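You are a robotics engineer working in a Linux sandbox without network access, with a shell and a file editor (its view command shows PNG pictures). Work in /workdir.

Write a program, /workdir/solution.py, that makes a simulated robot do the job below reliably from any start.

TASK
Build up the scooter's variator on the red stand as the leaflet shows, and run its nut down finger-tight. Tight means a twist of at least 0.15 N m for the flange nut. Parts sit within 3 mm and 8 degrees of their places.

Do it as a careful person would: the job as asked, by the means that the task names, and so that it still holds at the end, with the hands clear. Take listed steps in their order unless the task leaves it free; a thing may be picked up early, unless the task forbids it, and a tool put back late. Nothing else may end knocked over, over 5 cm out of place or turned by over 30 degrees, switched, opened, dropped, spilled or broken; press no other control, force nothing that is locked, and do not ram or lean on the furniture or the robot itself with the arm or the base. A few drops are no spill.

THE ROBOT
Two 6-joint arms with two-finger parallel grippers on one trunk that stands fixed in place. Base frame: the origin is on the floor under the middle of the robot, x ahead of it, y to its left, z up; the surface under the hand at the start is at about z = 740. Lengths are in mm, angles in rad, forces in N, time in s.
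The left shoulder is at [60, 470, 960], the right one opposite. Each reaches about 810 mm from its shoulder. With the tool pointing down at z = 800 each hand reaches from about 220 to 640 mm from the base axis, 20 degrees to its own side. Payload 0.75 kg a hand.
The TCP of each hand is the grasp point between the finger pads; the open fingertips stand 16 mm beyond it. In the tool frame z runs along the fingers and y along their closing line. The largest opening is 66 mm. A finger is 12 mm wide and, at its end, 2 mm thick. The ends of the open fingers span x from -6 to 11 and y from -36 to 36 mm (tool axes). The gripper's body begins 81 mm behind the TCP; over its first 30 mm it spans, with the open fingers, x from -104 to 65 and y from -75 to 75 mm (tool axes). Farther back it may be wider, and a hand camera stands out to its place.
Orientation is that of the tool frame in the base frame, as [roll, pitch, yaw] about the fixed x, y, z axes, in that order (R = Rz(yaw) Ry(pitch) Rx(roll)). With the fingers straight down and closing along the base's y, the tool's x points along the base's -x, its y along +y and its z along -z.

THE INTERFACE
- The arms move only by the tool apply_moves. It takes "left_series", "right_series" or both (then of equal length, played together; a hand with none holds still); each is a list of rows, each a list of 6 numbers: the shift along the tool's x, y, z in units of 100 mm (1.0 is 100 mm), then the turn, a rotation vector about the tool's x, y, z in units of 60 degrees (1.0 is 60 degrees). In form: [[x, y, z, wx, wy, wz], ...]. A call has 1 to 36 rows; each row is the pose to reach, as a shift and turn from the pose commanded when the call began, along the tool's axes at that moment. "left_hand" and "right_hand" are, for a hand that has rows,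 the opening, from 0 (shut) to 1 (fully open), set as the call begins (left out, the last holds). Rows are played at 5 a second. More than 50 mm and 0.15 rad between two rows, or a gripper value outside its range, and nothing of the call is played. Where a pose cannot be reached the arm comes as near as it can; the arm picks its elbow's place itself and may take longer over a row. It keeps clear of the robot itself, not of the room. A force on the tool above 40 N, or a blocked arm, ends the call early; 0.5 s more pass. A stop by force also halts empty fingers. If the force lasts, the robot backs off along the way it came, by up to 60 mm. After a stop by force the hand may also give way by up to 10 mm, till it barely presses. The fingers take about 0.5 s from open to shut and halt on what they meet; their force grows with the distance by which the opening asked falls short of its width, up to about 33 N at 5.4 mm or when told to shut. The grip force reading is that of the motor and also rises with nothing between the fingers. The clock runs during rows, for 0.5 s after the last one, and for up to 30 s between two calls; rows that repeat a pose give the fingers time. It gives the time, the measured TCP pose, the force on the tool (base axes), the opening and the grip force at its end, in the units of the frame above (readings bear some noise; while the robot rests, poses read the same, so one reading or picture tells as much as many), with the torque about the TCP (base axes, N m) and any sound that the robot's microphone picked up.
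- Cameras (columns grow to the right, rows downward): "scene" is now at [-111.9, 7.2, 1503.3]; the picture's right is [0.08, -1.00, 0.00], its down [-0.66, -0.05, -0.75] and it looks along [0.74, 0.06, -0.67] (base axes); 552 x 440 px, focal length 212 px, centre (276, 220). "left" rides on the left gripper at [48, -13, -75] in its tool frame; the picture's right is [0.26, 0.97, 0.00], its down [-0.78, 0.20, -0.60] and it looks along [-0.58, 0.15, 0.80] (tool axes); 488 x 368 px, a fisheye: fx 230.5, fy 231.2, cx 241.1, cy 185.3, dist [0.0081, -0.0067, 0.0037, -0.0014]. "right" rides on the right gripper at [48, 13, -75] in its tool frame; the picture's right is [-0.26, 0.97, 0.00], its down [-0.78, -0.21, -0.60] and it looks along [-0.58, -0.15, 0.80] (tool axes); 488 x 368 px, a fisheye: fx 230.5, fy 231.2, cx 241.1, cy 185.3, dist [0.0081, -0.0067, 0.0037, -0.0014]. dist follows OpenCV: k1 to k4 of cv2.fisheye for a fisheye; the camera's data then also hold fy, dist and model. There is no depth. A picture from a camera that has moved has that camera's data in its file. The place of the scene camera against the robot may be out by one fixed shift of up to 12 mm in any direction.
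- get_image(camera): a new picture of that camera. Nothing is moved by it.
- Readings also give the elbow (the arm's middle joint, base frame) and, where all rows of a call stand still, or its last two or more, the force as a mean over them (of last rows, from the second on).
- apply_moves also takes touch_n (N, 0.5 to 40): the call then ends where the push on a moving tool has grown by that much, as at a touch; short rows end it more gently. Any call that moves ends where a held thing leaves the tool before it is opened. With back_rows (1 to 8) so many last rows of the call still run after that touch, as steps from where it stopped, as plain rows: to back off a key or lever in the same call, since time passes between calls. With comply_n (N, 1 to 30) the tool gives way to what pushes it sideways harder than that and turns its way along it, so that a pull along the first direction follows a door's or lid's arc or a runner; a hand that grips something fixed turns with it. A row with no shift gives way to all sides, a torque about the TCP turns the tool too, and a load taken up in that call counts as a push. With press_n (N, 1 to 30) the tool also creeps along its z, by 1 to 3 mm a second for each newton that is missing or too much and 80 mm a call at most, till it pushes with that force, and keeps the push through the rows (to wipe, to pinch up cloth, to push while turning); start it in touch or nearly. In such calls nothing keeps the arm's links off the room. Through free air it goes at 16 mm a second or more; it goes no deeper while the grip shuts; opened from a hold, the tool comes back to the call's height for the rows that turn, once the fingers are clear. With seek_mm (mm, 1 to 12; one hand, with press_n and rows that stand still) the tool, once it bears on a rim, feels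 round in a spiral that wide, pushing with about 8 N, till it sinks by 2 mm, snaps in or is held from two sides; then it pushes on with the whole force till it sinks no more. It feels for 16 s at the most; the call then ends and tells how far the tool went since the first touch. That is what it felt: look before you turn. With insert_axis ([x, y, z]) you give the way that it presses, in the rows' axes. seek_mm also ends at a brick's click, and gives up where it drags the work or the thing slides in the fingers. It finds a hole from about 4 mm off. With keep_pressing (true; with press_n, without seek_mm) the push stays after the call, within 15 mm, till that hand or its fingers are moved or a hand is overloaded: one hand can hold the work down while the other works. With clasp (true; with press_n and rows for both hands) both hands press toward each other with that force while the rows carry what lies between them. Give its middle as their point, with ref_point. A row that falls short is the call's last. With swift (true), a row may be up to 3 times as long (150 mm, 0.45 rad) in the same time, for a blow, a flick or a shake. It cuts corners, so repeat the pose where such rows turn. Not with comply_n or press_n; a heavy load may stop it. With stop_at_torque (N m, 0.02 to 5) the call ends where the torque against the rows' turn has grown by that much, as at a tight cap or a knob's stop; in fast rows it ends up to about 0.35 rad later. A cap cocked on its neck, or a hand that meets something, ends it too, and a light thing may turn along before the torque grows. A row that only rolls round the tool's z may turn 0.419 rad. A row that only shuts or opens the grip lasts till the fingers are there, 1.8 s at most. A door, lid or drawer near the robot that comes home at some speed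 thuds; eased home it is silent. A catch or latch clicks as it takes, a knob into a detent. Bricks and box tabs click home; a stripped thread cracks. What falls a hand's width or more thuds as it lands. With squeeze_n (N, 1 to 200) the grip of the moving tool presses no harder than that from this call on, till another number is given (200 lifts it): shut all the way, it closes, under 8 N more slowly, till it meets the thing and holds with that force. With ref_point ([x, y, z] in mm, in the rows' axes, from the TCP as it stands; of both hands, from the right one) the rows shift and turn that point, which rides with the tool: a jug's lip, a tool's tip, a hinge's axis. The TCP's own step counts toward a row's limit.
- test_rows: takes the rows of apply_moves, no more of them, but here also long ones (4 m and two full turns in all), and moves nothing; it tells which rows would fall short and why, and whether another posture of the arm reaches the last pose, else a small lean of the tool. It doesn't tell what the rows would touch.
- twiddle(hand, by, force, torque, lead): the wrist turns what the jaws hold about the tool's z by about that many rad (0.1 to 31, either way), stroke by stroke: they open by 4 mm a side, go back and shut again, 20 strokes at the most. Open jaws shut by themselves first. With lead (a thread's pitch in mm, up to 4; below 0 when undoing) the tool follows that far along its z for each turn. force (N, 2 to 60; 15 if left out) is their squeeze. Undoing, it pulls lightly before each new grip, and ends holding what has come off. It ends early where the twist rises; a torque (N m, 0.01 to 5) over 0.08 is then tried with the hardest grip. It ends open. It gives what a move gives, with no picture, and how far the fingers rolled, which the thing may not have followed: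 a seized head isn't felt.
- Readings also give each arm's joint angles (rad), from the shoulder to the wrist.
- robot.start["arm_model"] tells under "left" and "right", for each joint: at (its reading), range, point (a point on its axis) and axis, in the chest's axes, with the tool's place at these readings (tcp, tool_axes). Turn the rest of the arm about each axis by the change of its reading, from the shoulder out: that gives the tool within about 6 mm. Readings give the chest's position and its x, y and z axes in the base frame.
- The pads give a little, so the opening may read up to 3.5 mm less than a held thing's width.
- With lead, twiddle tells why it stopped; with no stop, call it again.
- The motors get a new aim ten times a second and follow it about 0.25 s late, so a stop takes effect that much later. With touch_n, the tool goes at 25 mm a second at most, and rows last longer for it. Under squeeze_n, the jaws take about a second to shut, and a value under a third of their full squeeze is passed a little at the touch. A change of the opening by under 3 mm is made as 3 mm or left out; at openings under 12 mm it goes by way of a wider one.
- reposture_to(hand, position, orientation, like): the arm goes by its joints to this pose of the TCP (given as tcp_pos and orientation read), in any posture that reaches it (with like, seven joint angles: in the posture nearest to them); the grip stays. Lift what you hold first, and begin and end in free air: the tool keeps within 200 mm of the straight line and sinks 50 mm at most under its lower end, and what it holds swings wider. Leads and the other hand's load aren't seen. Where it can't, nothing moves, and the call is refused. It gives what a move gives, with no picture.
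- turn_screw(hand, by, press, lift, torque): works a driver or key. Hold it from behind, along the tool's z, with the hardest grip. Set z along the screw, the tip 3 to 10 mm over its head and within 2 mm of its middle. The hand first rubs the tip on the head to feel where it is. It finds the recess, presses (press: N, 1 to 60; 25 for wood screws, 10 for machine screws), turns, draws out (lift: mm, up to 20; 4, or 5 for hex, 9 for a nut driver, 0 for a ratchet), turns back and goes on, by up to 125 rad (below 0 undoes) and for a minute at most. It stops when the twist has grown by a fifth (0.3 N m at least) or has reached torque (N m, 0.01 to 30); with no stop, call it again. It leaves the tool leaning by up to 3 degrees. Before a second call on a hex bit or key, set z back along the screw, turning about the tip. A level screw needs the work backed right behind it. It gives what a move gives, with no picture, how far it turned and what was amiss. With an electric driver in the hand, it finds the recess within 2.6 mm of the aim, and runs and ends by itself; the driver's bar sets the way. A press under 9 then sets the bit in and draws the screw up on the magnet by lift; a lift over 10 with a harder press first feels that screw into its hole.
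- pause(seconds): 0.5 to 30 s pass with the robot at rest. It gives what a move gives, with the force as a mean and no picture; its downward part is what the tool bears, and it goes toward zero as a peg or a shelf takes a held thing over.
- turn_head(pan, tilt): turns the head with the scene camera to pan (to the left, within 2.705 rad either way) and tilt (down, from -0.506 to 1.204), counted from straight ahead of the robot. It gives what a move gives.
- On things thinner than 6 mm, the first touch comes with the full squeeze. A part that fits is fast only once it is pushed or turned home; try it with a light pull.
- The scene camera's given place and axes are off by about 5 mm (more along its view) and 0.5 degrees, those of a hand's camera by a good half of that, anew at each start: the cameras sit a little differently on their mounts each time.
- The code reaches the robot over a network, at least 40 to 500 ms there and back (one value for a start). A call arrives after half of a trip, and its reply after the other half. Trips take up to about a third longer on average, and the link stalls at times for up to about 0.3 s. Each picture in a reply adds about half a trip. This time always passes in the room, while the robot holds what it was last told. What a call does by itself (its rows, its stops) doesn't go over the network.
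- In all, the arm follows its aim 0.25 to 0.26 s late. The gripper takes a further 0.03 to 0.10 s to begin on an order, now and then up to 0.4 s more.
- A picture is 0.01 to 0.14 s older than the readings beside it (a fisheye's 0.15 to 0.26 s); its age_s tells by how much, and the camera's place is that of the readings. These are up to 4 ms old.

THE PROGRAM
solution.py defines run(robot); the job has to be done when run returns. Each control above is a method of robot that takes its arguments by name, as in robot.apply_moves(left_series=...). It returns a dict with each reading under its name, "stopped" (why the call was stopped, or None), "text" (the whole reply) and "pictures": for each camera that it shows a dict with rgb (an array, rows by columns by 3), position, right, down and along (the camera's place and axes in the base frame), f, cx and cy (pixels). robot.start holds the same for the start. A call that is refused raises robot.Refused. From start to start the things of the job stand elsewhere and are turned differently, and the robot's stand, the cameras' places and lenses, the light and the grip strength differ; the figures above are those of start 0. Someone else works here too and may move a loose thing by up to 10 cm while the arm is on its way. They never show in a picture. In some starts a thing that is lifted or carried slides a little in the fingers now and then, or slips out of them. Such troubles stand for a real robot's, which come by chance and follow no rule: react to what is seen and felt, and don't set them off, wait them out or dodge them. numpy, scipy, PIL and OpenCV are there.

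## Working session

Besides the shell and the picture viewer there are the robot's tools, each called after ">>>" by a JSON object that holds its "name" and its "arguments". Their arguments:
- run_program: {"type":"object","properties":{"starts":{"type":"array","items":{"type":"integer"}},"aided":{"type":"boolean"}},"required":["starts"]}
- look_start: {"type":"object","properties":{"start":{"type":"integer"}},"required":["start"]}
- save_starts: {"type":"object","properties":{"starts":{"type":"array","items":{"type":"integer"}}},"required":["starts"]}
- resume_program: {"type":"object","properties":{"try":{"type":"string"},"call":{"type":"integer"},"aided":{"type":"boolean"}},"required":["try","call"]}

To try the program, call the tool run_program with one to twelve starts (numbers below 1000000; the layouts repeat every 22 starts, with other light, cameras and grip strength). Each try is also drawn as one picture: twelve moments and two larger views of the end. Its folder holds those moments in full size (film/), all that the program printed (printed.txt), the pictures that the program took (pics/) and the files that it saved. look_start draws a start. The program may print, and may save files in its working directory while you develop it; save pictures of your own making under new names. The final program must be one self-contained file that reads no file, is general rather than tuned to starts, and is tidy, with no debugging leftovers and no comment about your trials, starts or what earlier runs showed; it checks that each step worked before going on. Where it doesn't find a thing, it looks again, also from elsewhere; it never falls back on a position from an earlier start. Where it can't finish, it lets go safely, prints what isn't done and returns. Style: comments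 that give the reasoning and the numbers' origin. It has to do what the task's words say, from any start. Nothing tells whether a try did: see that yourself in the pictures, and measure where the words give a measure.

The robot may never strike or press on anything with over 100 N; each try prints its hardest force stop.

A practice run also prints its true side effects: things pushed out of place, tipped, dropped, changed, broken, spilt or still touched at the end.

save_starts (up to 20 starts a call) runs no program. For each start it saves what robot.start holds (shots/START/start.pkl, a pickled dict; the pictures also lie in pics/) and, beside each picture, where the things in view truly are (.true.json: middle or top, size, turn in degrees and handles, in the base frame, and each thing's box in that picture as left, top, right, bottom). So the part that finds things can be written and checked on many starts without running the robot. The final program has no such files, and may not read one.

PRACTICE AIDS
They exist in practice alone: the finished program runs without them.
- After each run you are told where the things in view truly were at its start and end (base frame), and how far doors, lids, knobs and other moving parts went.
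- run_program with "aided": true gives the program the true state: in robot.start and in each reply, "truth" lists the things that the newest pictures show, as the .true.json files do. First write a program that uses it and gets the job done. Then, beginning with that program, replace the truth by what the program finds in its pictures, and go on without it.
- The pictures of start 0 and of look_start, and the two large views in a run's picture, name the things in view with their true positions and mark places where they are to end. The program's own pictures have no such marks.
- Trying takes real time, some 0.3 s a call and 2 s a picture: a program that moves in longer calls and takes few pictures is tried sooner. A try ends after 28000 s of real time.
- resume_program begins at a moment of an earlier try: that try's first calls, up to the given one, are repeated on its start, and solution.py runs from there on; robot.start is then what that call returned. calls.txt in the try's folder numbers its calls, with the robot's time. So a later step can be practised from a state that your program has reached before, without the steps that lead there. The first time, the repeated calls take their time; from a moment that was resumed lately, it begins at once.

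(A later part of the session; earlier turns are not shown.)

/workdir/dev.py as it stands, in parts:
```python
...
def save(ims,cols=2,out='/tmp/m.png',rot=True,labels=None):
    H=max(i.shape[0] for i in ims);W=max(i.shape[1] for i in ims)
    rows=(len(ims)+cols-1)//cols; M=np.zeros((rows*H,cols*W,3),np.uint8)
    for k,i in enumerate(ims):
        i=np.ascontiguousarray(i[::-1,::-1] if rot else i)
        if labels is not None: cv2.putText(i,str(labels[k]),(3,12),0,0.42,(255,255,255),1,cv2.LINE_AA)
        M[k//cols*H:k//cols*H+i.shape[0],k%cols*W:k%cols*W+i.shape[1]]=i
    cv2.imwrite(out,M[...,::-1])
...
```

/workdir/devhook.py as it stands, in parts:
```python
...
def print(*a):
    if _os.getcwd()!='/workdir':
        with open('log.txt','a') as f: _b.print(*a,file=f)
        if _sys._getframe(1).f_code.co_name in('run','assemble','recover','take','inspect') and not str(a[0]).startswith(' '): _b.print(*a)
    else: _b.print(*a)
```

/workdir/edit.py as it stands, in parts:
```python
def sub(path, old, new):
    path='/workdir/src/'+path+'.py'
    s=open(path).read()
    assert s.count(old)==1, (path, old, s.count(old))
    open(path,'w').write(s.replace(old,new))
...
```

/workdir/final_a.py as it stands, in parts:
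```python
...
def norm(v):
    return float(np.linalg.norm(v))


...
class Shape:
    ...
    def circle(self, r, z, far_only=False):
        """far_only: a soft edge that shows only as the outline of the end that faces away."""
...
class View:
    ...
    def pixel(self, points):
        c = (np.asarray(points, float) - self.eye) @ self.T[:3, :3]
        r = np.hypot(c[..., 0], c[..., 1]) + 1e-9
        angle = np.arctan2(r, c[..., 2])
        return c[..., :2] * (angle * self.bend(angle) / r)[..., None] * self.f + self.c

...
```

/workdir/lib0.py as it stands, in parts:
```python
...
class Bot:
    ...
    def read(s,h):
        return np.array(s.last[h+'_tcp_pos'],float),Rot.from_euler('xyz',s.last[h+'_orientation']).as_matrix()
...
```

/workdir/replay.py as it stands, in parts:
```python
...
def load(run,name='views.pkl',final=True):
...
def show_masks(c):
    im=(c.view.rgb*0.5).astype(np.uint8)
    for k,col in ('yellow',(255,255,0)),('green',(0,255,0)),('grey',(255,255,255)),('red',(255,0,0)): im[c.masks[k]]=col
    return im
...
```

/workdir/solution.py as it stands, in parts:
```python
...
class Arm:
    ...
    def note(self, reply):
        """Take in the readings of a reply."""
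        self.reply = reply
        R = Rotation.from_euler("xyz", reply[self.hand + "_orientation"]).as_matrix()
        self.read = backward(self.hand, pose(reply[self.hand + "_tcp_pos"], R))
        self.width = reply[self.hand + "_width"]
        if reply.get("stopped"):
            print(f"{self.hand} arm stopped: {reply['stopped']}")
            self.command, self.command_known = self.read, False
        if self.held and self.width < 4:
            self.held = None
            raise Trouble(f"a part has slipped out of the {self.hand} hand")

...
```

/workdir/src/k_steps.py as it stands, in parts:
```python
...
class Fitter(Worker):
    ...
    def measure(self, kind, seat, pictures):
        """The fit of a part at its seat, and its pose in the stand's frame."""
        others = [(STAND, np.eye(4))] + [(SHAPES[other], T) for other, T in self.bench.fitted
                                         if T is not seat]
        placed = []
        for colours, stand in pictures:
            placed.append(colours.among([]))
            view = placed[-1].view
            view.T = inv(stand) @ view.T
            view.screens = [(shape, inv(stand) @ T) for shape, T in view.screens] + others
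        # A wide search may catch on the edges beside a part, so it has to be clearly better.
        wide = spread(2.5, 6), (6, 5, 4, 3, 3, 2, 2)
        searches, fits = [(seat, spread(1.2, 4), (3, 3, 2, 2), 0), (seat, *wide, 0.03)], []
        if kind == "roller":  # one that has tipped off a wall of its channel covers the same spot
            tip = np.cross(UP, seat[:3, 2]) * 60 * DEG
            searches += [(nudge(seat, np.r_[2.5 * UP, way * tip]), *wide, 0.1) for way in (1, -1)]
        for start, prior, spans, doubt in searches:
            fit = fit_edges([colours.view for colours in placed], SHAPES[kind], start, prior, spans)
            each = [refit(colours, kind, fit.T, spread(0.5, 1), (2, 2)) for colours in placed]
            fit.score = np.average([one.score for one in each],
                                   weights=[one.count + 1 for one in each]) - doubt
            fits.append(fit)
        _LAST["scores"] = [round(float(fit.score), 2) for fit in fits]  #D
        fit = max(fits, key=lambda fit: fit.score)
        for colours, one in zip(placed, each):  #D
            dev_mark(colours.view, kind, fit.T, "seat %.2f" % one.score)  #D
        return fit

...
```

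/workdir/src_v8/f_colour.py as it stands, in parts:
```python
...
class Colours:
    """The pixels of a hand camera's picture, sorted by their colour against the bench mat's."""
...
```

```bash
cd /workdir && cat > t68.py <<'E'
from replay import *
ims=[]
for run,i in ('055_start318',49),('049_start274',50):
    arms,V=load(run); v=V[i]; c=Colours(v); u=v.pixel(np.array([443.4,-323.5,755.7]))
    print(u,norm(v.eye-[443.4,-323.5,755.7]))
    a=v.rgb.astype(np.uint8).copy(); b=show_masks(c)
    for im in a,b: cv2.circle(im,tuple(u.astype(int)),16,(255,0,255),1)
    ims+=[a,b]
save(ims,cols=2)
E
python3 t68.py; cat src/f_colour.py; grep -n -B3 -A10 "no roller is" runs/055_start311/log.txt | cut -c1-330
```

```text
[274.12 123.16] 192.09549821176043
[260.68 146.12] 191.95842824061864


# ---------------------------------------------------------------- colours

class Colours:
    """The pixels of a hand camera's picture, sorted by their colour against the bench mat's."""

    def __init__(self, view):
        soft = cv2.GaussianBlur(view.rgb, (0, 0), 0.7)
        logs = np.log(soft + 8)
        red, blue, light = logs[..., 0] - logs[..., 1], logs[..., 2] - logs[..., 1], soft[..., 1]
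        rows, columns = np.indices(light.shape)
        uv = np.dstack([columns, rows])
        self.rays = view.ray(uv[::2, ::2])
        self.view, self.backdrop = view, None
        self.open = view.inside(uv, 2) & ~self.covered(view.screens, 2)
        # The mat is the bluest large thing on the bench; ratios to it cancel the colour cast.
        arm, lit = view.arm, self.open & (light > 60)
        if arm.mat is None:
            usual = np.percentile((blue - red)[lit & (view.on_level(uv, TABLE)[..., 0] > 250)], 80)
        else:
            usual = arm.mat[1] - arm.mat[0]
        bluish = lit & (np.abs(blue - red - usual) < 0.09)
        if bluish.sum() > 3000 or arm.mat is None:
            arm.mat = [np.median(c[bluish]) for c in (red, blue, light)]
        red, blue, light = red - arm.mat[0], blue - arm.mat[1], light / arm.mat[2]
        red = np.where(soft[..., 0] > 243, np.maximum(red, 0.23), red)  # overexposure hides red
        self.light = light
        # In a patch of sunlight all colours are washed out to the camera's white.
        white = max(np.percentile(soft[..., 1], 99.8), 200)
        self.glare = (soft[..., 1] > 0.9 * white) & (light > 1.7)
        # Measured (red, blue) against the mat: wood (0.38, -0.4; overexposed 0.24, -0.31), rollers
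        # and brass (0.45, -0.8 to -1.4; in a glare 0.25, -0.5), slides (-0.3, -0.7), the stand's
        # foot (1.2, -0.1) and steel (0.18, -0.04).
        self.mat = self.open & (red < 0.1) & (blue > -0.15) & (light > 0.35)
        self.wood = self.open & (red > 0.2) & (red < 0.62) & (blue < -0.27) & (blue > -0.66)
        masks = {
            "yellow": (red > 0.15) & (blue < np.minimum(-0.08 - 1.5 * red, -0.45)) & (light > 0.2),
            "green": (red < 0.1) & (blue < -0.22) & (red + blue < -0.42),
            "grey": (red > 0.1) & (red < 0.31) & (blue > -0.22) & (blue < 0.1),
            "red": (red > 0.75) & (blue > -0.4) & (light > 0.15)}
        self.masks = {colour: mask & self.open for colour, mask in masks.items()}

    def among(self, solids):
        """This picture, for fitting a part that these solids may partly hide."""
        colours = copy.copy(self)
        colours.view, colours.backdrop = copy.copy(self.view), None
        colours.view.screens = self.view.screens + solids
        return colours

    def dazzled(self, p):
        """Whether a small thing at p lies in a patch of sunlight."""
        u, v = self.view.pixel(p + ring(12, 0, 12)).T
        return ndimage.map_coordinates(self.glare, [v, u], order=0).mean() > 0.3

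    def hides(self, shape, T):
        """For each edge point of the stand behind a solid: 1 if it is gone, 0 if it shows."""
        view = copy.copy(self.view)
        stands = [place for other, place in view.screens if other is STAND]
        if not stands:
            return np.zeros(0)
        if self.backdrop is None:
            view.screens = [solid for solid in view.screens if solid[0] is not STAND]
            points, tangents = view.edges(STAND, stands[0])
            points = carry(stands[0], points)
            uv, normal = view.across(points, tangents @ stands[0][:3, :3].T)
            shows = view.runs_along(uv[None], normal, 1.2)[0] if len(uv) else np.zeros(0)
            self.backdrop = points - view.eye, 1 - shows / 0.6  # plain edges give about 0.6
        ways, gone = self.backdrop
        return gone[view.reach(unit(ways), [(shape, T)]) < np.linalg.norm(ways, axis=1) - 2]

    def covered(self, solids, grow=0):
        """The pixels behind which some solids lie, and so many pixels round them."""
        hit = np.isfinite(self.view.reach(self.rays.reshape(-1, 3), solids))
        hit = np.kron(hit.reshape(self.rays.shape[:2]), np.ones((2, 2), np.uint8))
        return cv2.dilate(hit, np.ones((2 * grow + 1,) * 2, np.uint8)) > 0

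    def blobs(self, mask, z):
        """Each patch of a mask: its middle at height z, its area there (mm2), its pixels."""
        count, labels, stats, centres = cv2.connectedComponentsWithStats(mask.astype(np.uint8))
        for i in range(1, count):
            if stats[i, cv2.CC_STAT_AREA] >= 12:
                p = self.view.on_level(centres[i], z)
                scale = norm(p - self.view.eye) / self.view.f[0]
                yield p, stats[i, cv2.CC_STAT_AREA] * scale ** 2, labels == i
155-  stand in 77 right 0.81 606 (0.0 0.4 0.1 | -0.3 -0.2 0.0)
156-  seat roller 0.58 0.80 143 [0.8 32.8 41.4 | z 1.00 -0.00 -0.01 yaw 90.5] (-1.0 -0.2 0.8 | 0.8 0.4 0.0)
157-CHECKPOINT roller5 call 288 cpu 79
158:no roller is in sight
159-  stand in 78 right 0.77 623 (0.0 -0.0 -0.0 | -0.0 -0.0 -0.0)
160-calibrated [ 1.3 -0.2 -0.  -3.5  1.1 -3.   0.6  0.5  0.  -0.1  0.2 -0.1  0.6 -1.5 -0.6  1.5] rms 0.87 14
161-[('plate', [468.0, -146.0, 763.0]), ('green', [599.0, 207.0, 757.0]), ('green', [491.0, 403.0, 748.0]), ('green', [642.0, 273.0, 757.0]), ('nut', [506.0, -278.0, 757.0]), ('yellow', [437.0, 231.0, 757.0])]
162-  examine 95 [('roller', '0.81', '[436.8 230.9 759.6 | z -0.61 -0.79 -0.04 yaw -131.1]'), ('roller', '0.58', '[441.4 228.8 750.9 | z -0.64 -0.77 0.00 yaw 112.9]')]
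163-  examine 96 [('roller', '0.71', '[437.1 230.8 759.0 | z -0.62 -0.79 -0.07 yaw -130.2]'), ('roller', '0.36', '[440.2 231.6 754.2 | z 0.86 -0.51 -0.04 yaw -29.0]')]
164-plan roller cost 15 ('left', 15, 'lean 4', 27, True, '')
165-  pre-grasp 97 0.72 (0.5 0.6 0.6 | 1.7 -1.3 1.9)
166-  at grasp (0.2 -0.1 -0.2 | -0.0 -0.0 -0.2)
167-  hold 98 w 14.2 0.73 0.77 65 (0.6 -0.1 -1.1 | 0.1 0.2 -0.1)
168-  hold 99 w 13.9 0.73 0.77 56 (0.2 0.0 -0.4 | 0.1 0.5 -0.4)
```

View /tmp/m.png

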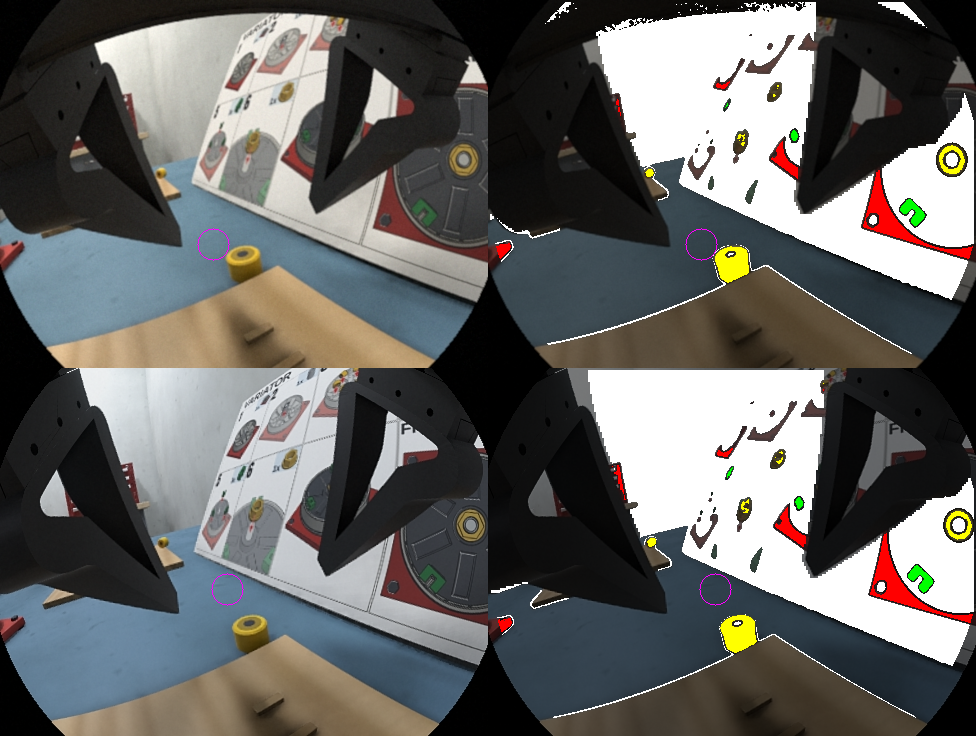

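```bash
cd /workdir && sed -n 1,100p src/d_view.py
```

```text
# ---------------------------------------------------------------- pictures

class View:
    """A fisheye picture, its camera's pose T, and the solids (shape, pose) in the way."""

    def __init__(self, picture, T, screens=()):
        self.rgb = np.asarray(picture["rgb"], np.float32)
        self.f = np.array([picture["f"], picture["fy"]])
        self.c = np.array([picture["cx"], picture["cy"]])
        self.dist = picture["dist"]
        self.T, self.screens = T, list(screens)
        self.grains = {}

    @property
    def eye(self):
        return self.T[:3, 3]

    def bend(self, angle):
        k, a2 = self.dist, angle * angle
        return 1 + a2 * (k[0] + a2 * (k[1] + a2 * (k[2] + a2 * k[3])))

    def pixel(self, points):
        c = (np.asarray(points, float) - self.eye) @ self.T[:3, :3]
        r = np.hypot(c[..., 0], c[..., 1]) + 1e-9
        angle = np.arctan2(r, c[..., 2])
        return c[..., :2] * (angle * self.bend(angle) / r)[..., None] * self.f + self.c

    def ray(self, uv):
        m = (np.asarray(uv, float) - self.c) / self.f
        r = np.linalg.norm(m, axis=-1, keepdims=True) + 1e-9
        angle = r / self.bend(r / self.bend(r))
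        return np.concatenate([m * np.sin(angle) / r, np.cos(angle)], -1) @ self.T[:3, :3].T

    def on_level(self, uv, z):
        d = self.ray(uv)
        return self.eye + d * ((z - self.eye[2]) / np.minimum(d[..., 2:], -1e-3))

    def inside(self, uv, margin=4):
        """In the frame, and within the fisheye's lit circle (1.08 rad from its axis)."""
        size = np.array(self.rgb.shape[1::-1])
        framed = ((uv >= margin) & (uv <= size - 1 - margin)).all(-1)
        return framed & (np.linalg.norm(uv - self.c, axis=-1) < 1.08 * self.f[0] - margin)

    def reach(self, rays, solids):
        return first_hit(self.eye, rays, solids)

    def sees(self, points, solids=()):
        d = points - self.eye
        length = np.linalg.norm(d, axis=1)
        near = self.reach(d / length[:, None], self.screens + list(solids))
        return (near > length - 0.7) & self.inside(self.pixel(points))

    def edges(self, shape, T):
        """The edge points of a posed shape that show, and their directions, in its own frame."""
        points, tangents = shape.edges(carry(inv(T), self.eye))
        world = carry(T, points)
        keep = np.flatnonzero(self.sees(world, [(shape, T)]))
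        # An edge within 2.5 px of something in front of it would be mixed up with that outline.
        uv, normal = self.across(world[keep], tangents[keep] @ T[:3, :3].T)
        length = np.linalg.norm(world[keep] - self.eye, axis=1)
        free = np.ones(len(keep), bool)
        for side in (-2.5, 2.5):
            free &= self.reach(self.ray(uv + side * normal), self.screens) > length - 2
        return points[keep[free]], tangents[keep[free]]

    def across(self, points, tangents):
        """Pixels of edge points and the unit vectors across the edges there."""
        uv = self.pixel(points)
        along = unit(self.pixel(points + 0.1 * tangents) - uv)
        return uv, np.c_[along[:, 1], -along[:, 0]]

    def steps(self, uv, normal, span):
        """Offsets across each edge, and the colour step per pixel at each offset."""
        offsets = np.arange(-span - 1, span + 1.01, 0.5)
        grid = uv[:, None] + offsets[None, :, None] * normal[:, None]
        along = (normal[:, ::-1] * [1, -1])[:, None]
        colour = sum(sample(self.rgb, grid + k * along) for k in (-0.8, 0, 0.8)) / 3
        step = np.linalg.norm(colour[:, 2:] - colour[:, :-2], axis=-1)
        return offsets[1:-1], step

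    def grain(self, blur):
        """The direction of the edges near each pixel, as cosine and sine of twice its angle."""
        if blur not in self.grains:
            soft = cv2.GaussianBlur(self.rgb, (0, 0), 0.7)
            gx, gy = (cv2.Sobel(soft, -1, *d, scale=1 / 8) for d in ((1, 0), (0, 1)))
            xx, yy, xy = (gx * gx).sum(2), (gy * gy).sum(2), (gx * gy).sum(2)
            # Steps well over 5 grey levels a pixel all count alike.
            field = np.dstack([xx - yy, 2 * xy]) / (xx + yy + 5 ** 2)[..., None]
            self.grains[blur] = cv2.GaussianBlur(field, (0, 0), blur)
        return self.grains[blur]

    def runs_along(self, uv, normal, blur):
        """How well the grain follows edges with these normals (-1 to 1), for rows of pixels."""
        doubled = np.c_[normal[:, 0] ** 2 - normal[:, 1] ** 2, 2 * normal[:, 0] * normal[:, 1]]
        field = cv2.remap(self.grain(blur), uv.astype(np.float32), None, cv2.INTER_LINEAR)
        return (field * doubled).sum(2)

    def find_edges(self, uv, normal, span):
```

```bash
cd /workdir && python3 - <<'E'
exec(open('edit.py').read())
sub('d_view','''        k, a2 = self.dist, angle * angle
''','''        """Held past 1.5 rad, or it would fold what lies behind the camera back into the frame."""
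        k, a2 = self.dist, np.minimum(angle, 1.5) ** 2
''')
sub('e_arm','''            print(f"{self.hand} arm stopped: {reply['stopped']}")
''','''            print(reply["stopped"].split(";")[0])
''')
sub('k_steps','''        _LAST["scores"] = [round(float(fit.score), 2) for fit in fits]  #D
''','''        _LAST["scores"] = [round(float(fit.score), 2) for fit in fits]  #D
        print("  scores", _LAST["scores"]) if kind == "roller" else None  #D
''')
E
python3 t68.py | head; grep -n "def measure" -A32 src/k_steps.py; python3 build.py --final && python3 unused.py; awk 'length>100' solution.py | head -3; grep -c "#D\|dev_\|_LAST" solution.py
```

```text
[ 494.58 -291.68] 192.09549821176043
[ 484.12 -300.91] 191.95842824061864
244:    def measure(self, kind, seat, pictures):
245-        """The fit of a part at its seat, and its pose in the stand's frame."""
246-        others = [(STAND, np.eye(4))] + [(SHAPES[other], T) for other, T in self.bench.fitted
247-                                         if T is not seat]
248-        placed = []
249-        for colours, stand in pictures:
250-            placed.append(colours.among([]))
251-            view = placed[-1].view
252-            view.T = inv(stand) @ view.T
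253-            view.screens = [(shape, inv(stand) @ T) for shape, T in view.screens] + others
254-        # A wide search may catch on the edges beside a part, so it has to be clearly better.
255-        wide = spread(2.5, 6), (6, 5, 4, 3, 3, 2, 2)
256-        searches, fits = [(seat, spread(1.2, 4), (3, 3, 2, 2), 0), (seat, *wide, 0.03)], []
257-        if kind == "roller":  # one that has tipped off a wall of its channel covers the same spot
258-            tip = np.cross(UP, seat[:3, 2]) * 60 * DEG
259-            searches += [(nudge(seat, np.r_[2.5 * UP, way * tip]), *wide, 0.1) for way in (1, -1)]
260-        for start, prior, spans, doubt in searches:
261-            fit = fit_edges([colours.view for colours in placed], SHAPES[kind], start, prior, spans)
262-            each = [refit(colours, kind, fit.T, spread(0.5, 1), (2, 2)) for colours in placed]
263-            fit.score = np.average([one.score for one in each],
264-                                   weights=[one.count + 1 for one in each]) - doubt
265-            fits.append(fit)
266-        _LAST["scores"] = [round(float(fit.score), 2) for fit in fits]  #D
267-        print("  scores", _LAST["scores"]) if kind == "roller" else None  #D
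268-        fit = max(fits, key=lambda fit: fit.score)
269-        for colours, one in zip(placed, each):  #D
270-            dev_mark(colours.view, kind, fit.T, "seat %.2f" % one.score)  #D
271-        return fit
272-
273-    def sits_well(self, kind, seat, fit):
274-        """The task allows 3 mm and 8 degrees; the plate must also leave room for the slides."""
275-        off = gap(inv(seat) @ fit.T, np.eye(4))
276-        angles = off[3:5] if kind in ("boss", "roller", "nut") else off[3:]
no doc ['run', '__init__', '__init__', '__init__', 'fit_slide', 'fit_nut']
2642 lines
[]
0
```

>>> {"name": "run_program", "arguments": {"starts": [319,320,321,322,323,324,325,326,327,328,329,333]}}

```text
start 319: the program ran to its end; ended at 1381 s after 627 calls; force stops 0; side effects: none; picture: runs/056_start319/film.png
truly, at the start (base frame, mm): variator pulley middle [560.0, -17.0, 781.0], turned -112.0 degrees; steel boss middle [511.0, 164.0, 768.0], turned 63.0 degrees; ramp plate middle [492.0, -211.0, 763.0], turned -4.0 degrees; roller weight middle [604.0, 226.0, 759.0], turned 87.0 degrees; roller weight middle [581.0, -246.0, 759.0], turned -32.0 degrees; roller weight middle [660.0, 304.0, 747.0], turned -114.0 degrees; roller weight middle [623.0, -332.0, 759.0], turned 33.0 degrees; roller weight middle [452.0, 55.0, 750.0], turned 20.0 degrees; roller weight middle [679.0, -146.0, 750.0], turned 97.0 degrees; slide piece middle [465.0, 162.0, 758.0], turned 54.0 degrees; slide piece middle [510.0, 344.0, 746.0], turned -17.0 degrees; slide piece middle [572.0, 219.0, 758.0], turned 12.0 degrees; flange nut middle [628.0, -268.0, 755.0], turned 128.0 degrees; parts board middle [542.0, 218.0, 748.0], turned -82.0 degrees; parts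 board middle [531.0, -237.0, 748.0], turned -95.0 degrees
truly, at the end (base frame, mm): variator pulley middle [546.0, -19.0, 781.0], turned -116.0 degrees; ramp plate middle [546.0, -19.0, 799.0], turned 3.0 degrees; slide piece middle [518.0, 22.0, 797.0], turned 123.0 degrees; slide piece middle [524.0, -63.0, 797.0], turned -116.0 degrees; slide piece middle [595.0, -16.0, 797.0], turned 3.0 degrees; flange nut middle [546.0, -19.0, 812.0], turned 171.0 degrees; duster middle [509.0, 457.0, 759.0], its own corners [[434.0, 516.0, 769.0], [487.0, 462.0, 741.0], [467.0, 400.0, 741.0], [581.0, 531.0, 741.0]], 28% lying open; parts board middle [531.0, -237.0, 748.0], turned -95.0 degrees; parts board middle [542.0, 218.0, 748.0], turned -82.0 degrees
stopped in row 6 (left hand): the held thing left the tool
stopped in row 9 (right hand): the torque grew by the amount asked
stopped in row 4 (right hand): the torque grew by the amount asked
the variator is built and its nut is tight
the stand is back in its place

start 320: the program ran to its end; ended at 1391 s after 598 calls; force stops 0; side effects: none; picture: runs/056_start320/film.png
truly, at the start (base frame, mm): variator pulley middle [564.0, -68.0, 781.0], turned -23.0 degrees; steel boss middle [530.0, 152.0, 768.0], turned -51.0 degrees; ramp plate middle [534.0, -248.0, 763.0], turned -176.0 degrees; roller weight middle [540.0, 232.0, 759.0], turned -14.0 degrees; roller weight middle [536.0, -388.0, 759.0], turned 95.0 degrees; roller weight middle [574.0, 78.0, 759.0], turned -38.0 degrees; roller weight middle [659.0, -430.0, 747.0], turned 36.0 degrees; roller weight middle [610.0, 300.0, 747.0], turned 21.0 degrees; roller weight middle [443.0, -268.0, 759.0], turned 143.0 degrees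; slide piece middle [435.0, 27.0, 746.0], turned 175.0 degrees; slide piece middle [660.0, 212.0, 750.0], turned 63.0 degrees; slide piece middle [471.0, 203.0, 758.0], turned -78.0 degrees; flange nut middle [638.0, -189.0, 755.0], turned 8.0 degrees; parts board middle [540.0, -285.0, 748.0], turned -90.0 degrees; parts board middle [532.0, 167.0, 748.0], turned -91.0 degrees; duster middle [509.0, 407.0, 759.0], its own corners [[434.0, 465.0, 769.0], [487.0, 412.0, 741.0], [467.0, 349.0, 741.0], [581.0, 480.0, 741.0]], 28% lying open
truly, at the end (base frame, mm): variator pulley middle [552.0, -63.0, 781.0], turned -29.0 degrees; ramp plate middle [552.0, -63.0, 799.0], turned -149.0 degrees; slide piece middle [595.0, -88.0, 797.0], turned -29.0 degrees; slide piece middle [510.0, -88.0, 797.0], turned -149.0 degrees; slide piece middle [551.0, -14.0, 797.0], turned 91.0 degrees; flange nut middle [552.0, -63.0, 812.0], turned -103.0 degrees; duster middle [509.0, 407.0, 759.0], its own corners [[434.0, 465.0, 769.0], [487.0, 412.0, 741.0], [467.0, 349.0, 741.0], [581.0, 480.0, 741.0]], 28% lying open; parts board middle [540.0, -285.0, 748.0], turned -90.0 degrees; parts board middle [531.0, 168.0, 748.0], turned -91.0 degrees
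stopped in row 9 (right hand): the torque grew by the amount asked
stopped in row 8 (right hand): the torque grew by the amount asked
the variator is built and its nut is tight
the stand is back in its place

start 321: the program ran to its end; ended at 1317 s after 595 calls; force stops 1, the hardest at 40 N; side effects: none; picture: runs/056_start321/film.png
truly, at the start (base frame, mm): variator pulley middle [538.0, 78.0, 781.0], turned -94.0 degrees; steel boss middle [438.0, 270.0, 768.0], turned -26.0 degrees; ramp plate middle [520.0, -111.0, 763.0], turned 168.0 degrees; roller weight middle [607.0, -250.0, 759.0], turned 23.0 degrees; roller weight middle [598.0, 209.0, 759.0], turned 128.0 degrees; roller weight middle [609.0, -142.0, 759.0], turned -93.0 degrees; roller weight middle [518.0, 171.0, 747.0], turned -6.0 degrees; roller weight middle [545.0, -213.0, 759.0], turned 127.0 degrees; slide piece middle [637.0, 188.0, 746.0], turned -91.0 degrees; slide piece middle [619.0, 416.0, 758.0], turned -168.0 degrees; slide piece middle [513.0, 319.0, 758.0], turned 106.0 degrees; flange nut middle [424.0, -227.0, 755.0], turned -156.0 degrees; parts board middle [534.0, -139.0, 748.0], turned -93.0 degrees; parts board middle [540.0, 315.0, 748.0], turned -90.0 degrees
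truly, at the end (base frame, mm): variator pulley middle [527.0, 74.0, 781.0], turned -94.0 degrees; ramp plate middle [527.0, 74.0, 799.0], turned 147.0 degrees; slide piece middle [524.0, 25.0, 797.0], turned -93.0 degrees; slide piece middle [571.0, 96.0, 797.0], turned 27.0 degrees; slide piece middle [485.0, 101.0, 797.0], turned 147.0 degrees; flange nut middle [527.0, 74.0, 812.0], turned -107.0 degrees; duster middle [509.0, 557.0, 759.0], its own corners [[434.0, 615.0, 769.0], [487.0, 562.0, 741.0], [467.0, 499.0, 741.0], [581.0, 630.0, 741.0]], 28% lying open; parts board middle [535.0, 316.0, 748.0], turned -91.0 degrees; parts board middle [534.0, -139.0, 748.0], turned -93.0 degrees
stopped in row 6 (left hand): the held thing left the tool
stopped in row 6 (right hand): the torque grew by the amount asked
stopped in row 4 (right hand): the torque grew by the amount asked
the variator is built and its nut is tight
stopped in row 11 (right hand): the force on the tool passed its limit at 40 N (the readings are from after the stop)
the stand is back in its place

start 322: the program ran to its end; ended at 1291 s after 572 calls; force stops 0; side effects: none; picture: runs/056_start322/film.png
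truly, at the start (base frame, mm): variator pulley middle [563.0, 30.0, 781.0], turned 120.0 degrees; steel boss middle [636.0, 199.0, 768.0], turned 30.0 degrees; ramp plate middle [511.0, -156.0, 763.0], turned -92.0 degrees; roller weight middle [649.0, 392.0, 747.0], turned -10.0 degrees; roller weight middle [625.0, -156.0, 759.0], turned 52.0 degrees; roller weight middle [473.0, 327.0, 759.0], turned 76.0 degrees; roller weight middle [431.0, -248.0, 759.0], turned 171.0 degrees; roller weight middle [665.0, 156.0, 750.0], turned -93.0 degrees; roller weight middle [505.0, -327.0, 750.0], turned 53.0 degrees; slide piece middle [533.0, 229.0, 758.0], turned 70.0 degrees; slide piece middle [571.0, 331.0, 758.0], turned 3.0 degrees; slide piece middle [507.0, 339.0, 758.0], turned 28.0 degrees; flange nut middle [549.0, -283.0, 755.0], turned -6.0 degrees; parts board middle [540.0, 265.0, 748.0], turned -90.0 degrees; parts board middle [540.0, -192.0, 748.0], turned -92.0 degrees; duster middle [509.0, 507.0, 759.0], its own corners [[434.0, 565.0, 769.0], [487.0, 512.0, 741.0], [467.0, 449.0, 741.0], [581.0, 580.0, 741.0]], 28% lying open
truly, at the end (base frame, mm): variator pulley middle [551.0, 29.0, 781.0], turned 121.0 degrees; ramp plate middle [550.0, 29.0, 799.0], turned -120.0 degrees; slide piece middle [525.0, 71.0, 797.0], turned 120.0 degrees; slide piece middle [599.0, 29.0, 797.0], turned 0.0 degrees; slide piece middle [526.0, -14.0, 797.0], turned -119.0 degrees; flange nut middle [551.0, 29.0, 812.0], turned -13.0 degrees; duster middle [509.0, 507.0, 759.0], its own corners [[434.0, 565.0, 769.0], [487.0, 512.0, 741.0], [467.0, 449.0, 741.0], [581.0, 580.0, 741.0]], 28% lying open; parts board middle [540.0, 265.0, 748.0], turned -90.0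 degrees; parts board middle [540.0, -192.0, 748.0], turned -92.0 degrees
stopped in row 5 (left hand): the held thing left the tool
stopped in row 8 (right hand): the torque grew by the amount asked
stopped in row 5 (right hand): the torque grew by the amount asked
the variator is built and its nut is tight
the stand is back in its place

start 323: the program ran to its end; ended at 1529 s after 568 calls; force stops 0; side effects: none; picture: runs/056_start323/film.png
truly, at the start (base frame, mm): variator pulley middle [534.0, -13.0, 781.0], turned -85.0 degrees; steel boss middle [496.0, 214.0, 768.0], turned 165.0 degrees; ramp plate middle [450.0, -232.0, 759.0], turned 159.0 degrees; roller weight middle [448.0, 192.0, 759.0], turned -162.0 degrees; roller weight middle [644.0, -147.0, 759.0], turned 18.0 degrees; roller weight middle [597.0, 116.0, 759.0], turned -74.0 degrees; roller weight middle [562.0, -231.0, 759.0], turned -22.0 degrees; roller weight middle [579.0, 303.0, 759.0], turned 131.0 degrees; roller weight middle [642.0, -286.0, 759.0], turned -33.0 degrees; slide piece middle [475.0, 353.0, 749.0], turned -148.0 degrees; slide piece middle [647.0, 160.0, 758.0], turned 88.0 degrees; slide piece middle [539.0, 271.0, 758.0], turned -18.0 degrees; flange nut middle [501.0, -117.0, 752.0], turned -22.0 degrees; parts board middle [540.0, -235.0, 748.0], turned -90.0 degrees; parts board middle [540.0, 215.0, 748.0], turned -90.0 degrees; duster middle [509.0, 457.0, 759.0], its own corners [[434.0, 515.0, 769.0], [487.0, 462.0, 741.0], [467.0, 399.0, 741.0], [581.0, 530.0, 741.0]], 28% lying open
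truly, at the end (base frame, mm): variator pulley middle [523.0, -12.0, 781.0], turned -83.0 degrees; ramp plate middle [524.0, -13.0, 799.0], turned 157.0 degrees; slide piece middle [562.0, 18.0, 797.0], turned 37.0 degrees; slide piece middle [476.0, 7.0, 797.0], turned 157.0 degrees; slide piece middle [530.0, -61.0, 797.0], turned -83.0 degrees; flange nut middle [523.0, -12.0, 812.0], turned 82.0 degrees; duster middle [509.0, 457.0, 759.0], its own corners [[434.0, 515.0, 769.0], [487.0, 462.0, 741.0], [467.0, 399.0, 741.0], [581.0, 530.0, 741.0]], 28% lying open; parts board middle [540.0, -235.0, 748.0], turned -90.0 degrees; parts board middle [540.0, 215.0, 748.0], turned -90.0 degrees
stopped in row 7 (left hand): the held thing left the tool
stopped in row 7 (right hand): the held thing left the tool
stopped in row 14 (right hand): the torque grew by the amount asked
stopped in row 4 (right hand): the torque grew by the amount asked
the variator is built and its nut is tight
the stand is back in its place

start 324: the program ran to its end; ended at 1207 s after 540 calls; force stops 0; side effects: none; picture: runs/056_start324/film.png
truly, at the start (base frame, mm): variator pulley middle [505.0, -2.0, 781.0], turned 166.0 degrees; steel boss middle [636.0, 283.0, 768.0], turned -47.0 degrees; ramp plate middle [426.0, -202.0, 755.0], turned 117.0 degrees; roller weight middle [584.0, 157.0, 759.0], turned 59.0 degrees; roller weight middle [639.0, -342.0, 759.0], turned -174.0 degrees; roller weight middle [494.0, 286.0, 759.0], turned -142.0 degrees; roller weight middle [546.0, -339.0, 759.0], turned 175.0 degrees; roller weight middle [485.0, 163.0, 759.0], turned -96.0 degrees; roller weight middle [647.0, -294.0, 759.0], turned 109.0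 degrees; slide piece middle [552.0, 218.0, 758.0], turned 136.0 degrees; slide piece middle [436.0, 107.0, 758.0], turned 148.0 degrees; slide piece middle [512.0, 222.0, 758.0], turned -14.0 degrees; flange nut middle [538.0, -262.0, 755.0], turned -27.0 degrees; parts board middle [540.0, 215.0, 748.0], turned -90.0 degrees; parts board middle [540.0, -235.0, 748.0], turned -90.0 degrees; duster middle [509.0, 457.0, 759.0], its own corners [[434.0, 515.0, 769.0], [487.0, 462.0, 741.0], [467.0, 399.0, 741.0], [581.0, 530.0, 741.0]], 28% lying open
truly, at the end (base frame, mm): variator pulley middle [495.0, -1.0, 781.0], turned 157.0 degrees; ramp plate middle [494.0, -2.0, 799.0], turned 156.0 degrees; slide piece middle [500.0, -50.0, 797.0], turned -84.0 degrees; slide piece middle [448.0, 18.0, 797.0], turned 156.0 degrees; slide piece middle [534.0, 28.0, 797.0], turned 36.0 degrees; flange nut middle [495.0, -1.0, 812.0], turned -37.0 degrees; duster middle [509.0, 457.0, 759.0], its own corners [[434.0, 515.0, 769.0], [487.0, 462.0, 741.0], [467.0, 399.0, 741.0], [581.0, 530.0, 741.0]], 28% lying open; parts board middle [540.0, -235.0, 748.0], turned -90.0 degrees; parts board middle [540.0, 215.0, 748.0], turned -90.0 degrees
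stopped in row 6 (right hand): the held thing left the tool
stopped in row 3 (right hand): the held thing left the tool
stopped in row 16 (right hand): the torque grew by the amount asked
stopped in row 5 (right hand): the torque grew by the amount asked
the variator is built and its nut is tight
the stand is back in its place

start 325: the program ran to its end; ended at 1363 s after 583 calls; force stops 0; side effects: none; picture: runs/056_start325/film.png
truly, at the start (base frame, mm): variator pulley middle [530.0, 109.0, 781.0], turned -96.0 degrees; steel boss middle [492.0, 422.0, 768.0], turned 45.0 degrees; ramp plate middle [451.0, -70.0, 758.0], turned -157.0 degrees; roller weight middle [603.0, 286.0, 759.0], turned -120.0 degrees; roller weight middle [440.0, -209.0, 759.0], turned -117.0 degrees; roller weight middle [600.0, 211.0, 759.0], turned 138.0 degrees; roller weight middle [670.0, -184.0, 747.0], turned 40.0 degrees; roller weight middle [438.0, 232.0, 759.0], turned -70.0 degrees; roller weight middle [586.0, -241.0, 759.0], turned -171.0 degrees; slide piece middle [480.0, 214.0, 758.0], turned -64.0 degrees; slide piece middle [678.0, 379.0, 746.0], turned -29.0 degrees; slide piece middle [502.0, 375.0, 758.0], turned -8.0 degrees; flange nut middle [520.0, -235.0, 755.0], turned 56.0 degrees; parts board middle [540.0, 315.0, 748.0], turned -90.0 degrees; parts board middle [541.0, -138.0, 748.0], turned -93.0 degrees; duster middle [509.0, 557.0, 759.0], its own corners [[434.0, 615.0, 769.0], [487.0, 562.0, 741.0], [467.0, 499.0, 741.0], [581.0, 630.0, 741.0]], 28% lying open
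truly, at the end (base frame, mm): variator pulley middle [523.0, 101.0, 781.0], turned -99.0 degrees; ramp plate middle [523.0, 101.0, 799.0], turned -100.0 degrees; slide piece middle [569.0, 118.0, 797.0], turned 20.0 degrees; slide piece middle [485.0, 132.0, 797.0], turned 140.0 degrees; slide piece middle [514.0, 52.0, 797.0], turned -100.0 degrees; flange nut middle [523.0, 101.0, 812.0], turned 63.0 degrees; duster middle [509.0, 557.0, 759.0], its own corners [[434.0, 615.0, 769.0], [487.0, 562.0, 741.0], [467.0, 499.0, 741.0], [581.0, 630.0, 741.0]], 28% lying open; parts board middle [540.0, 315.0, 748.0], turned -90.0 degrees; parts board middle [536.0, -147.0, 748.0], turned -89.0 degrees
stopped in row 7 (right hand): the torque grew by the amount asked
stopped in row 7 (right hand): the torque grew by the amount asked
the variator is built and its nut is tight
stopped in row 9 (left hand): the arm was blocked (hand on something outside)
stopped in row 9 (left hand): the arm was blocked (hand on something outside)
the stand is back in its place

start 326: the program ran to its end; ended at 1365 s after 562 calls; force stops 0; side effects: none; picture: runs/056_start326/film.png
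truly, at the start (base frame, mm): variator pulley middle [591.0, 33.0, 781.0], turned -124.0 degrees; steel boss middle [398.0, 225.0, 751.0], turned 88.0 degrees; ramp plate middle [510.0, -150.0, 763.0], turned -90.0 degrees; roller weight middle [460.0, 220.0, 759.0], turned -89.0 degrees; roller weight middle [494.0, -269.0, 759.0], turned 128.0 degrees; roller weight middle [543.0, 232.0, 759.0], turned -77.0 degrees; roller weight middle [531.0, -286.0, 759.0], turned 176.0 degrees; roller weight middle [448.0, 296.0, 759.0], turned 25.0 degrees; roller weight middle [444.0, -287.0, 759.0], turned -100.0 degrees; slide piece middle [446.0, 121.0, 749.0], turned 30.0 degrees; slide piece middle [475.0, 343.0, 758.0], turned 80.0 degrees; flange nut middle [422.0, -187.0, 752.0], turned 95.0 degrees; parts board middle [540.0, -185.0, 748.0], turned -90.0 degrees; parts board middle [540.0, 265.0, 748.0], turned -90.0 degrees
truly, at the end (base frame, mm): variator pulley middle [578.0, 30.0, 781.0], turned -124.0 degrees; ramp plate middle [578.0, 31.0, 799.0], turned -124.0 degrees; slide piece middle [627.0, 27.0, 797.0], turned -4.0 degrees; slide piece middle [550.0, -10.0, 797.0], turned -124.0 degrees; slide piece middle [556.0, 74.0, 797.0], turned 116.0 degrees; flange nut middle [578.0, 30.0, 812.0], turned -18.0 degrees; duster middle [509.0, 507.0, 759.0], its own corners [[434.0, 565.0, 769.0], [487.0, 512.0, 741.0], [467.0, 449.0, 741.0], [581.0, 580.0, 741.0]], 28% lying open; parts board middle [540.0, 265.0, 748.0], turned -90.0 degrees; parts board middle [540.0, -185.0, 748.0], turned -90.0 degrees
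stopped in row 4 (right hand): the held thing left the tool
stopped in row 11 (right hand): the torque grew by the amount asked
stopped in row 5 (right hand): the torque grew by the amount asked
the variator is built and its nut is tight
the stand is back in its place

start 327: the program ran to its end; ended at 1520 s after 681 calls; force stops 0; side effects: none; picture: runs/056_start327/film.png
truly, at the start (base frame, mm): variator pulley middle [475.0, -76.0, 781.0], turned 176.0 degrees; steel boss middle [536.0, 66.0, 768.0], turned 14.0 degrees; ramp plate middle [467.0, -217.0, 762.0], turned 176.0 degrees; roller weight middle [434.0, 80.0, 759.0], turned -89.0 degrees; roller weight middle [503.0, -371.0, 759.0], turned -112.0 degrees; roller weight middle [627.0, 191.0, 759.0], turned 16.0 degrees; roller weight middle [682.0, -346.0, 747.0], turned -70.0 degrees; roller weight middle [641.0, 264.0, 759.0], turned -116.0 degrees; roller weight middle [693.0, -432.0, 750.0], turned -154.0 degrees; slide piece middle [587.0, 256.0, 758.0], turned -147.0 degrees; slide piece middle [553.0, 272.0, 758.0], turned -23.0 degrees; slide piece middle [573.0, 208.0, 758.0], turned -90.0 degrees; flange nut middle [542.0, -350.0, 755.0], turned -177.0 degrees; parts board middle [540.0, -285.0, 748.0], turned -90.0 degrees; parts board middle [540.0, 165.0, 748.0], turned -90.0 degrees; duster middle [509.0, 407.0, 759.0], its own corners [[434.0, 465.0, 769.0], [487.0, 412.0, 741.0], [467.0, 349.0, 741.0], [581.0, 480.0, 741.0]], 28% lying open
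truly, at the end (base frame, mm): variator pulley middle [470.0, -68.0, 781.0], turned -165.0 degrees; ramp plate middle [470.0, -68.0, 799.0], turned -166.0 degrees; slide piece middle [504.0, -103.0, 797.0], turned -46.0 degrees; slide piece middle [483.0, -21.0, 797.0], turned 74.0 degrees; slide piece middle [421.0, -80.0, 797.0], turned -165.0 degrees; flange nut middle [470.0, -68.0, 812.0], turned -120.0 degrees; duster middle [509.0, 407.0, 759.0], its own corners [[434.0, 465.0, 769.0], [487.0, 412.0, 741.0], [467.0, 349.0, 741.0], [581.0, 480.0, 741.0]], 28% lying open; parts board middle [540.0, -285.0, 748.0], turned -90.0 degrees; parts board middle [540.0, 165.0, 748.0], turned -90.0 degrees
no boss is in sight
stopped in row 6 (left hand): the held thing left the tool
a roller does not sit well
stopped in row 10 (right hand): the torque grew by the amount asked
stopped in row 6 (right hand): the torque grew by the amount asked
the variator is built and its nut is tight
the stand is back in its place

start 328: the program ran to its end; ended at 1333 s after 590 calls; force stops 0; side effects: none; picture: runs/056_start328/film.png
truly, at the start (base frame, mm): variator pulley middle [586.0, 15.0, 781.0], turned -99.0 degrees; steel boss middle [578.0, 119.0, 768.0], turned 49.0 degrees; ramp plate middle [543.0, -193.0, 763.0], turned -44.0 degrees; roller weight middle [643.0, -120.0, 759.0], turned -178.0 degrees; roller weight middle [558.0, 313.0, 759.0], turned -47.0 degrees; roller weight middle [580.0, -295.0, 759.0], turned 29.0 degrees; roller weight middle [546.0, 272.0, 759.0], turned 23.0 degrees; roller weight middle [685.0, -183.0, 759.0], turned 18.0 degrees; slide piece middle [470.0, 165.0, 750.0], turned -165.0 degrees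; flange nut middle [577.0, -335.0, 755.0], turned -159.0 degrees; parts board middle [589.0, -223.0, 748.0], turned -81.0 degrees; duster middle [559.0, 457.0, 759.0], its own corners [[484.0, 515.0, 769.0], [537.0, 462.0, 741.0], [517.0, 399.0, 741.0], [631.0, 530.0, 741.0]], 28% lying open
truly, at the end (base frame, mm): variator pulley middle [576.0, 12.0, 781.0], turned -97.0 degrees; ramp plate middle [576.0, 13.0, 799.0], turned 23.0 degrees; slide piece middle [536.0, 42.0, 797.0], turned 143.0 degrees; slide piece middle [569.0, -36.0, 797.0], turned -96.0 degrees; slide piece middle [621.0, 32.0, 797.0], turned 23.0 degrees; flange nut middle [576.0, 12.0, 812.0], turned -153.0 degrees; duster middle [559.0, 457.0, 759.0], its own corners [[484.0, 515.0, 769.0], [537.0, 462.0, 741.0], [517.0, 399.0, 741.0], [631.0, 530.0, 741.0]], 28% lying open; parts board middle [589.0, -223.0, 748.0], turned -81.0 degrees; parts board middle [590.0, 215.0, 748.0], turned -90.0 degrees
no boss is in sight
stopped in row 11 (right hand): the torque grew by the amount asked
stopped in row 12 (right hand): the torque grew by the amount asked
stopped in row 5 (right hand): the torque grew by the amount asked
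stopped in row 8 (right hand): the torque grew by the amount asked
the variator is built and its nut is tight
the stand is back in its place

start 329: the program ran to its end; ended at 1334 s after 569 calls; force stops 0; side effects: none; picture: runs/056_start329/film.png
truly, at the start (base frame, mm): variator pulley middle [476.0, 44.0, 781.0], turned -179.0 degrees; steel boss middle [513.0, 193.0, 768.0], turned -61.0 degrees; ramp plate middle [484.0, -281.0, 755.0], turned -119.0 degrees; roller weight middle [445.0, 310.0, 759.0], turned -163.0 degrees; roller weight middle [547.0, -97.0, 759.0], turned 124.0 degrees; roller weight middle [597.0, -286.0, 759.0], turned -139.0 degrees; roller weight middle [564.0, 186.0, 759.0], turned -63.0 degrees; roller weight middle [459.0, -47.0, 747.0], turned -151.0 degrees; slide piece middle [484.0, 277.0, 758.0], turned 177.0 degrees; slide piece middle [621.0, 138.0, 750.0], turned 9.0 degrees; slide piece middle [528.0, 253.0, 758.0], turned 130.0 degrees; flange nut middle [639.0, -255.0, 755.0], turned -84.0 degrees; parts board middle [540.0, -185.0, 748.0], turned -90.0 degrees; parts board middle [548.0, 278.0, 748.0], turned -92.0 degrees
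truly, at the end (base frame, mm): variator pulley middle [462.0, 36.0, 781.0], turned -180.0 degrees; ramp plate middle [461.0, 36.0, 799.0], turned -61.0 degrees; slide piece middle [486.0, 79.0, 797.0], turned 59.0 degrees; slide piece middle [486.0, -6.0, 797.0], turned -60.0 degrees; slide piece middle [412.0, 37.0, 797.0], turned -180.0 degrees; flange nut middle [462.0, 36.0, 812.0], turned -75.0 degrees; duster middle [509.0, 507.0, 759.0], its own corners [[434.0, 566.0, 769.0], [487.0, 512.0, 741.0], [467.0, 449.0, 741.0], [581.0, 581.0, 741.0]], 28% lying open; parts board middle [548.0, 278.0, 748.0], turned -92.0 degrees; parts board middle [540.0, -185.0, 748.0], turned -90.0 degrees
stopped in row 10 (right hand): the torque grew by the amount asked
stopped in row 9 (right hand): the torque grew by the amount asked
the variator is built and its nut is tight
the stand is back in its place

start 333: the program ran to its end; ended at 1488 s after 685 calls; force stops 1, the hardest at 40 N; side effects: none; picture: runs/056_start333/film.png
truly, at the start (base frame, mm): variator pulley middle [495.0, 29.0, 781.0], turned -96.0 degrees; steel boss middle [649.0, 119.0, 751.0], turned 0.0 degrees; ramp plate middle [469.0, -146.0, 762.0], turned 26.0 degrees; roller weight middle [546.0, 175.0, 759.0], turned 102.0 degrees; roller weight middle [645.0, -192.0, 759.0], turned 75.0 degrees; roller weight middle [521.0, 269.0, 759.0], turned 101.0 degrees; roller weight middle [570.0, -159.0, 759.0], turned 126.0 degrees; roller weight middle [573.0, 307.0, 759.0], turned -160.0 degrees; roller weight middle [598.0, -321.0, 747.0], turned -114.0 degrees; slide piece middle [600.0, 205.0, 757.0], turned -90.0 degrees; slide piece middle [643.0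, 274.0, 758.0], turned -77.0 degrees; slide piece middle [494.0, 402.0, 746.0], turned -55.0 degrees; flange nut middle [508.0, -279.0, 755.0], turned 65.0 degrees; parts board middle [540.0, -185.0, 748.0], turned -90.0 degrees; parts board middle [540.0, 265.0, 748.0], turned -90.0 degrees
truly, at the end (base frame, mm): variator pulley middle [400.0, 72.0, 781.0], turned -93.0 degrees; ramp plate middle [401.0, 72.0, 799.0], turned 146.0 degrees; slide piece middle [360.0, 99.0, 797.0], turned 146.0 degrees; slide piece middle [444.0, 94.0, 797.0], turned 26.0 degrees; duster middle [509.0, 507.0, 759.0], its own corners [[434.0, 565.0, 769.0], [487.0, 512.0, 741.0], [467.0, 449.0, 741.0], [581.0, 580.0, 741.0]], 28% lying open; parts board middle [540.0, 265.0, 748.0], turned -90.0 degrees; parts board middle [540.0, -185.0, 748.0], turned -90.0 degrees
stopped in row 6 (left hand): the held thing left the tool
stopped in row 6 (right hand): the held thing left the tool
stopped in row 7 (right hand): the torque grew by the amount asked
stopped in row 6 (right hand): the torque grew by the amount asked
the variator is built and its nut is tight
stopped in row 9 (right hand): the force on the tool passed its limit at 40 N (the readings are from after the stop)
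the stand is back in its place
```

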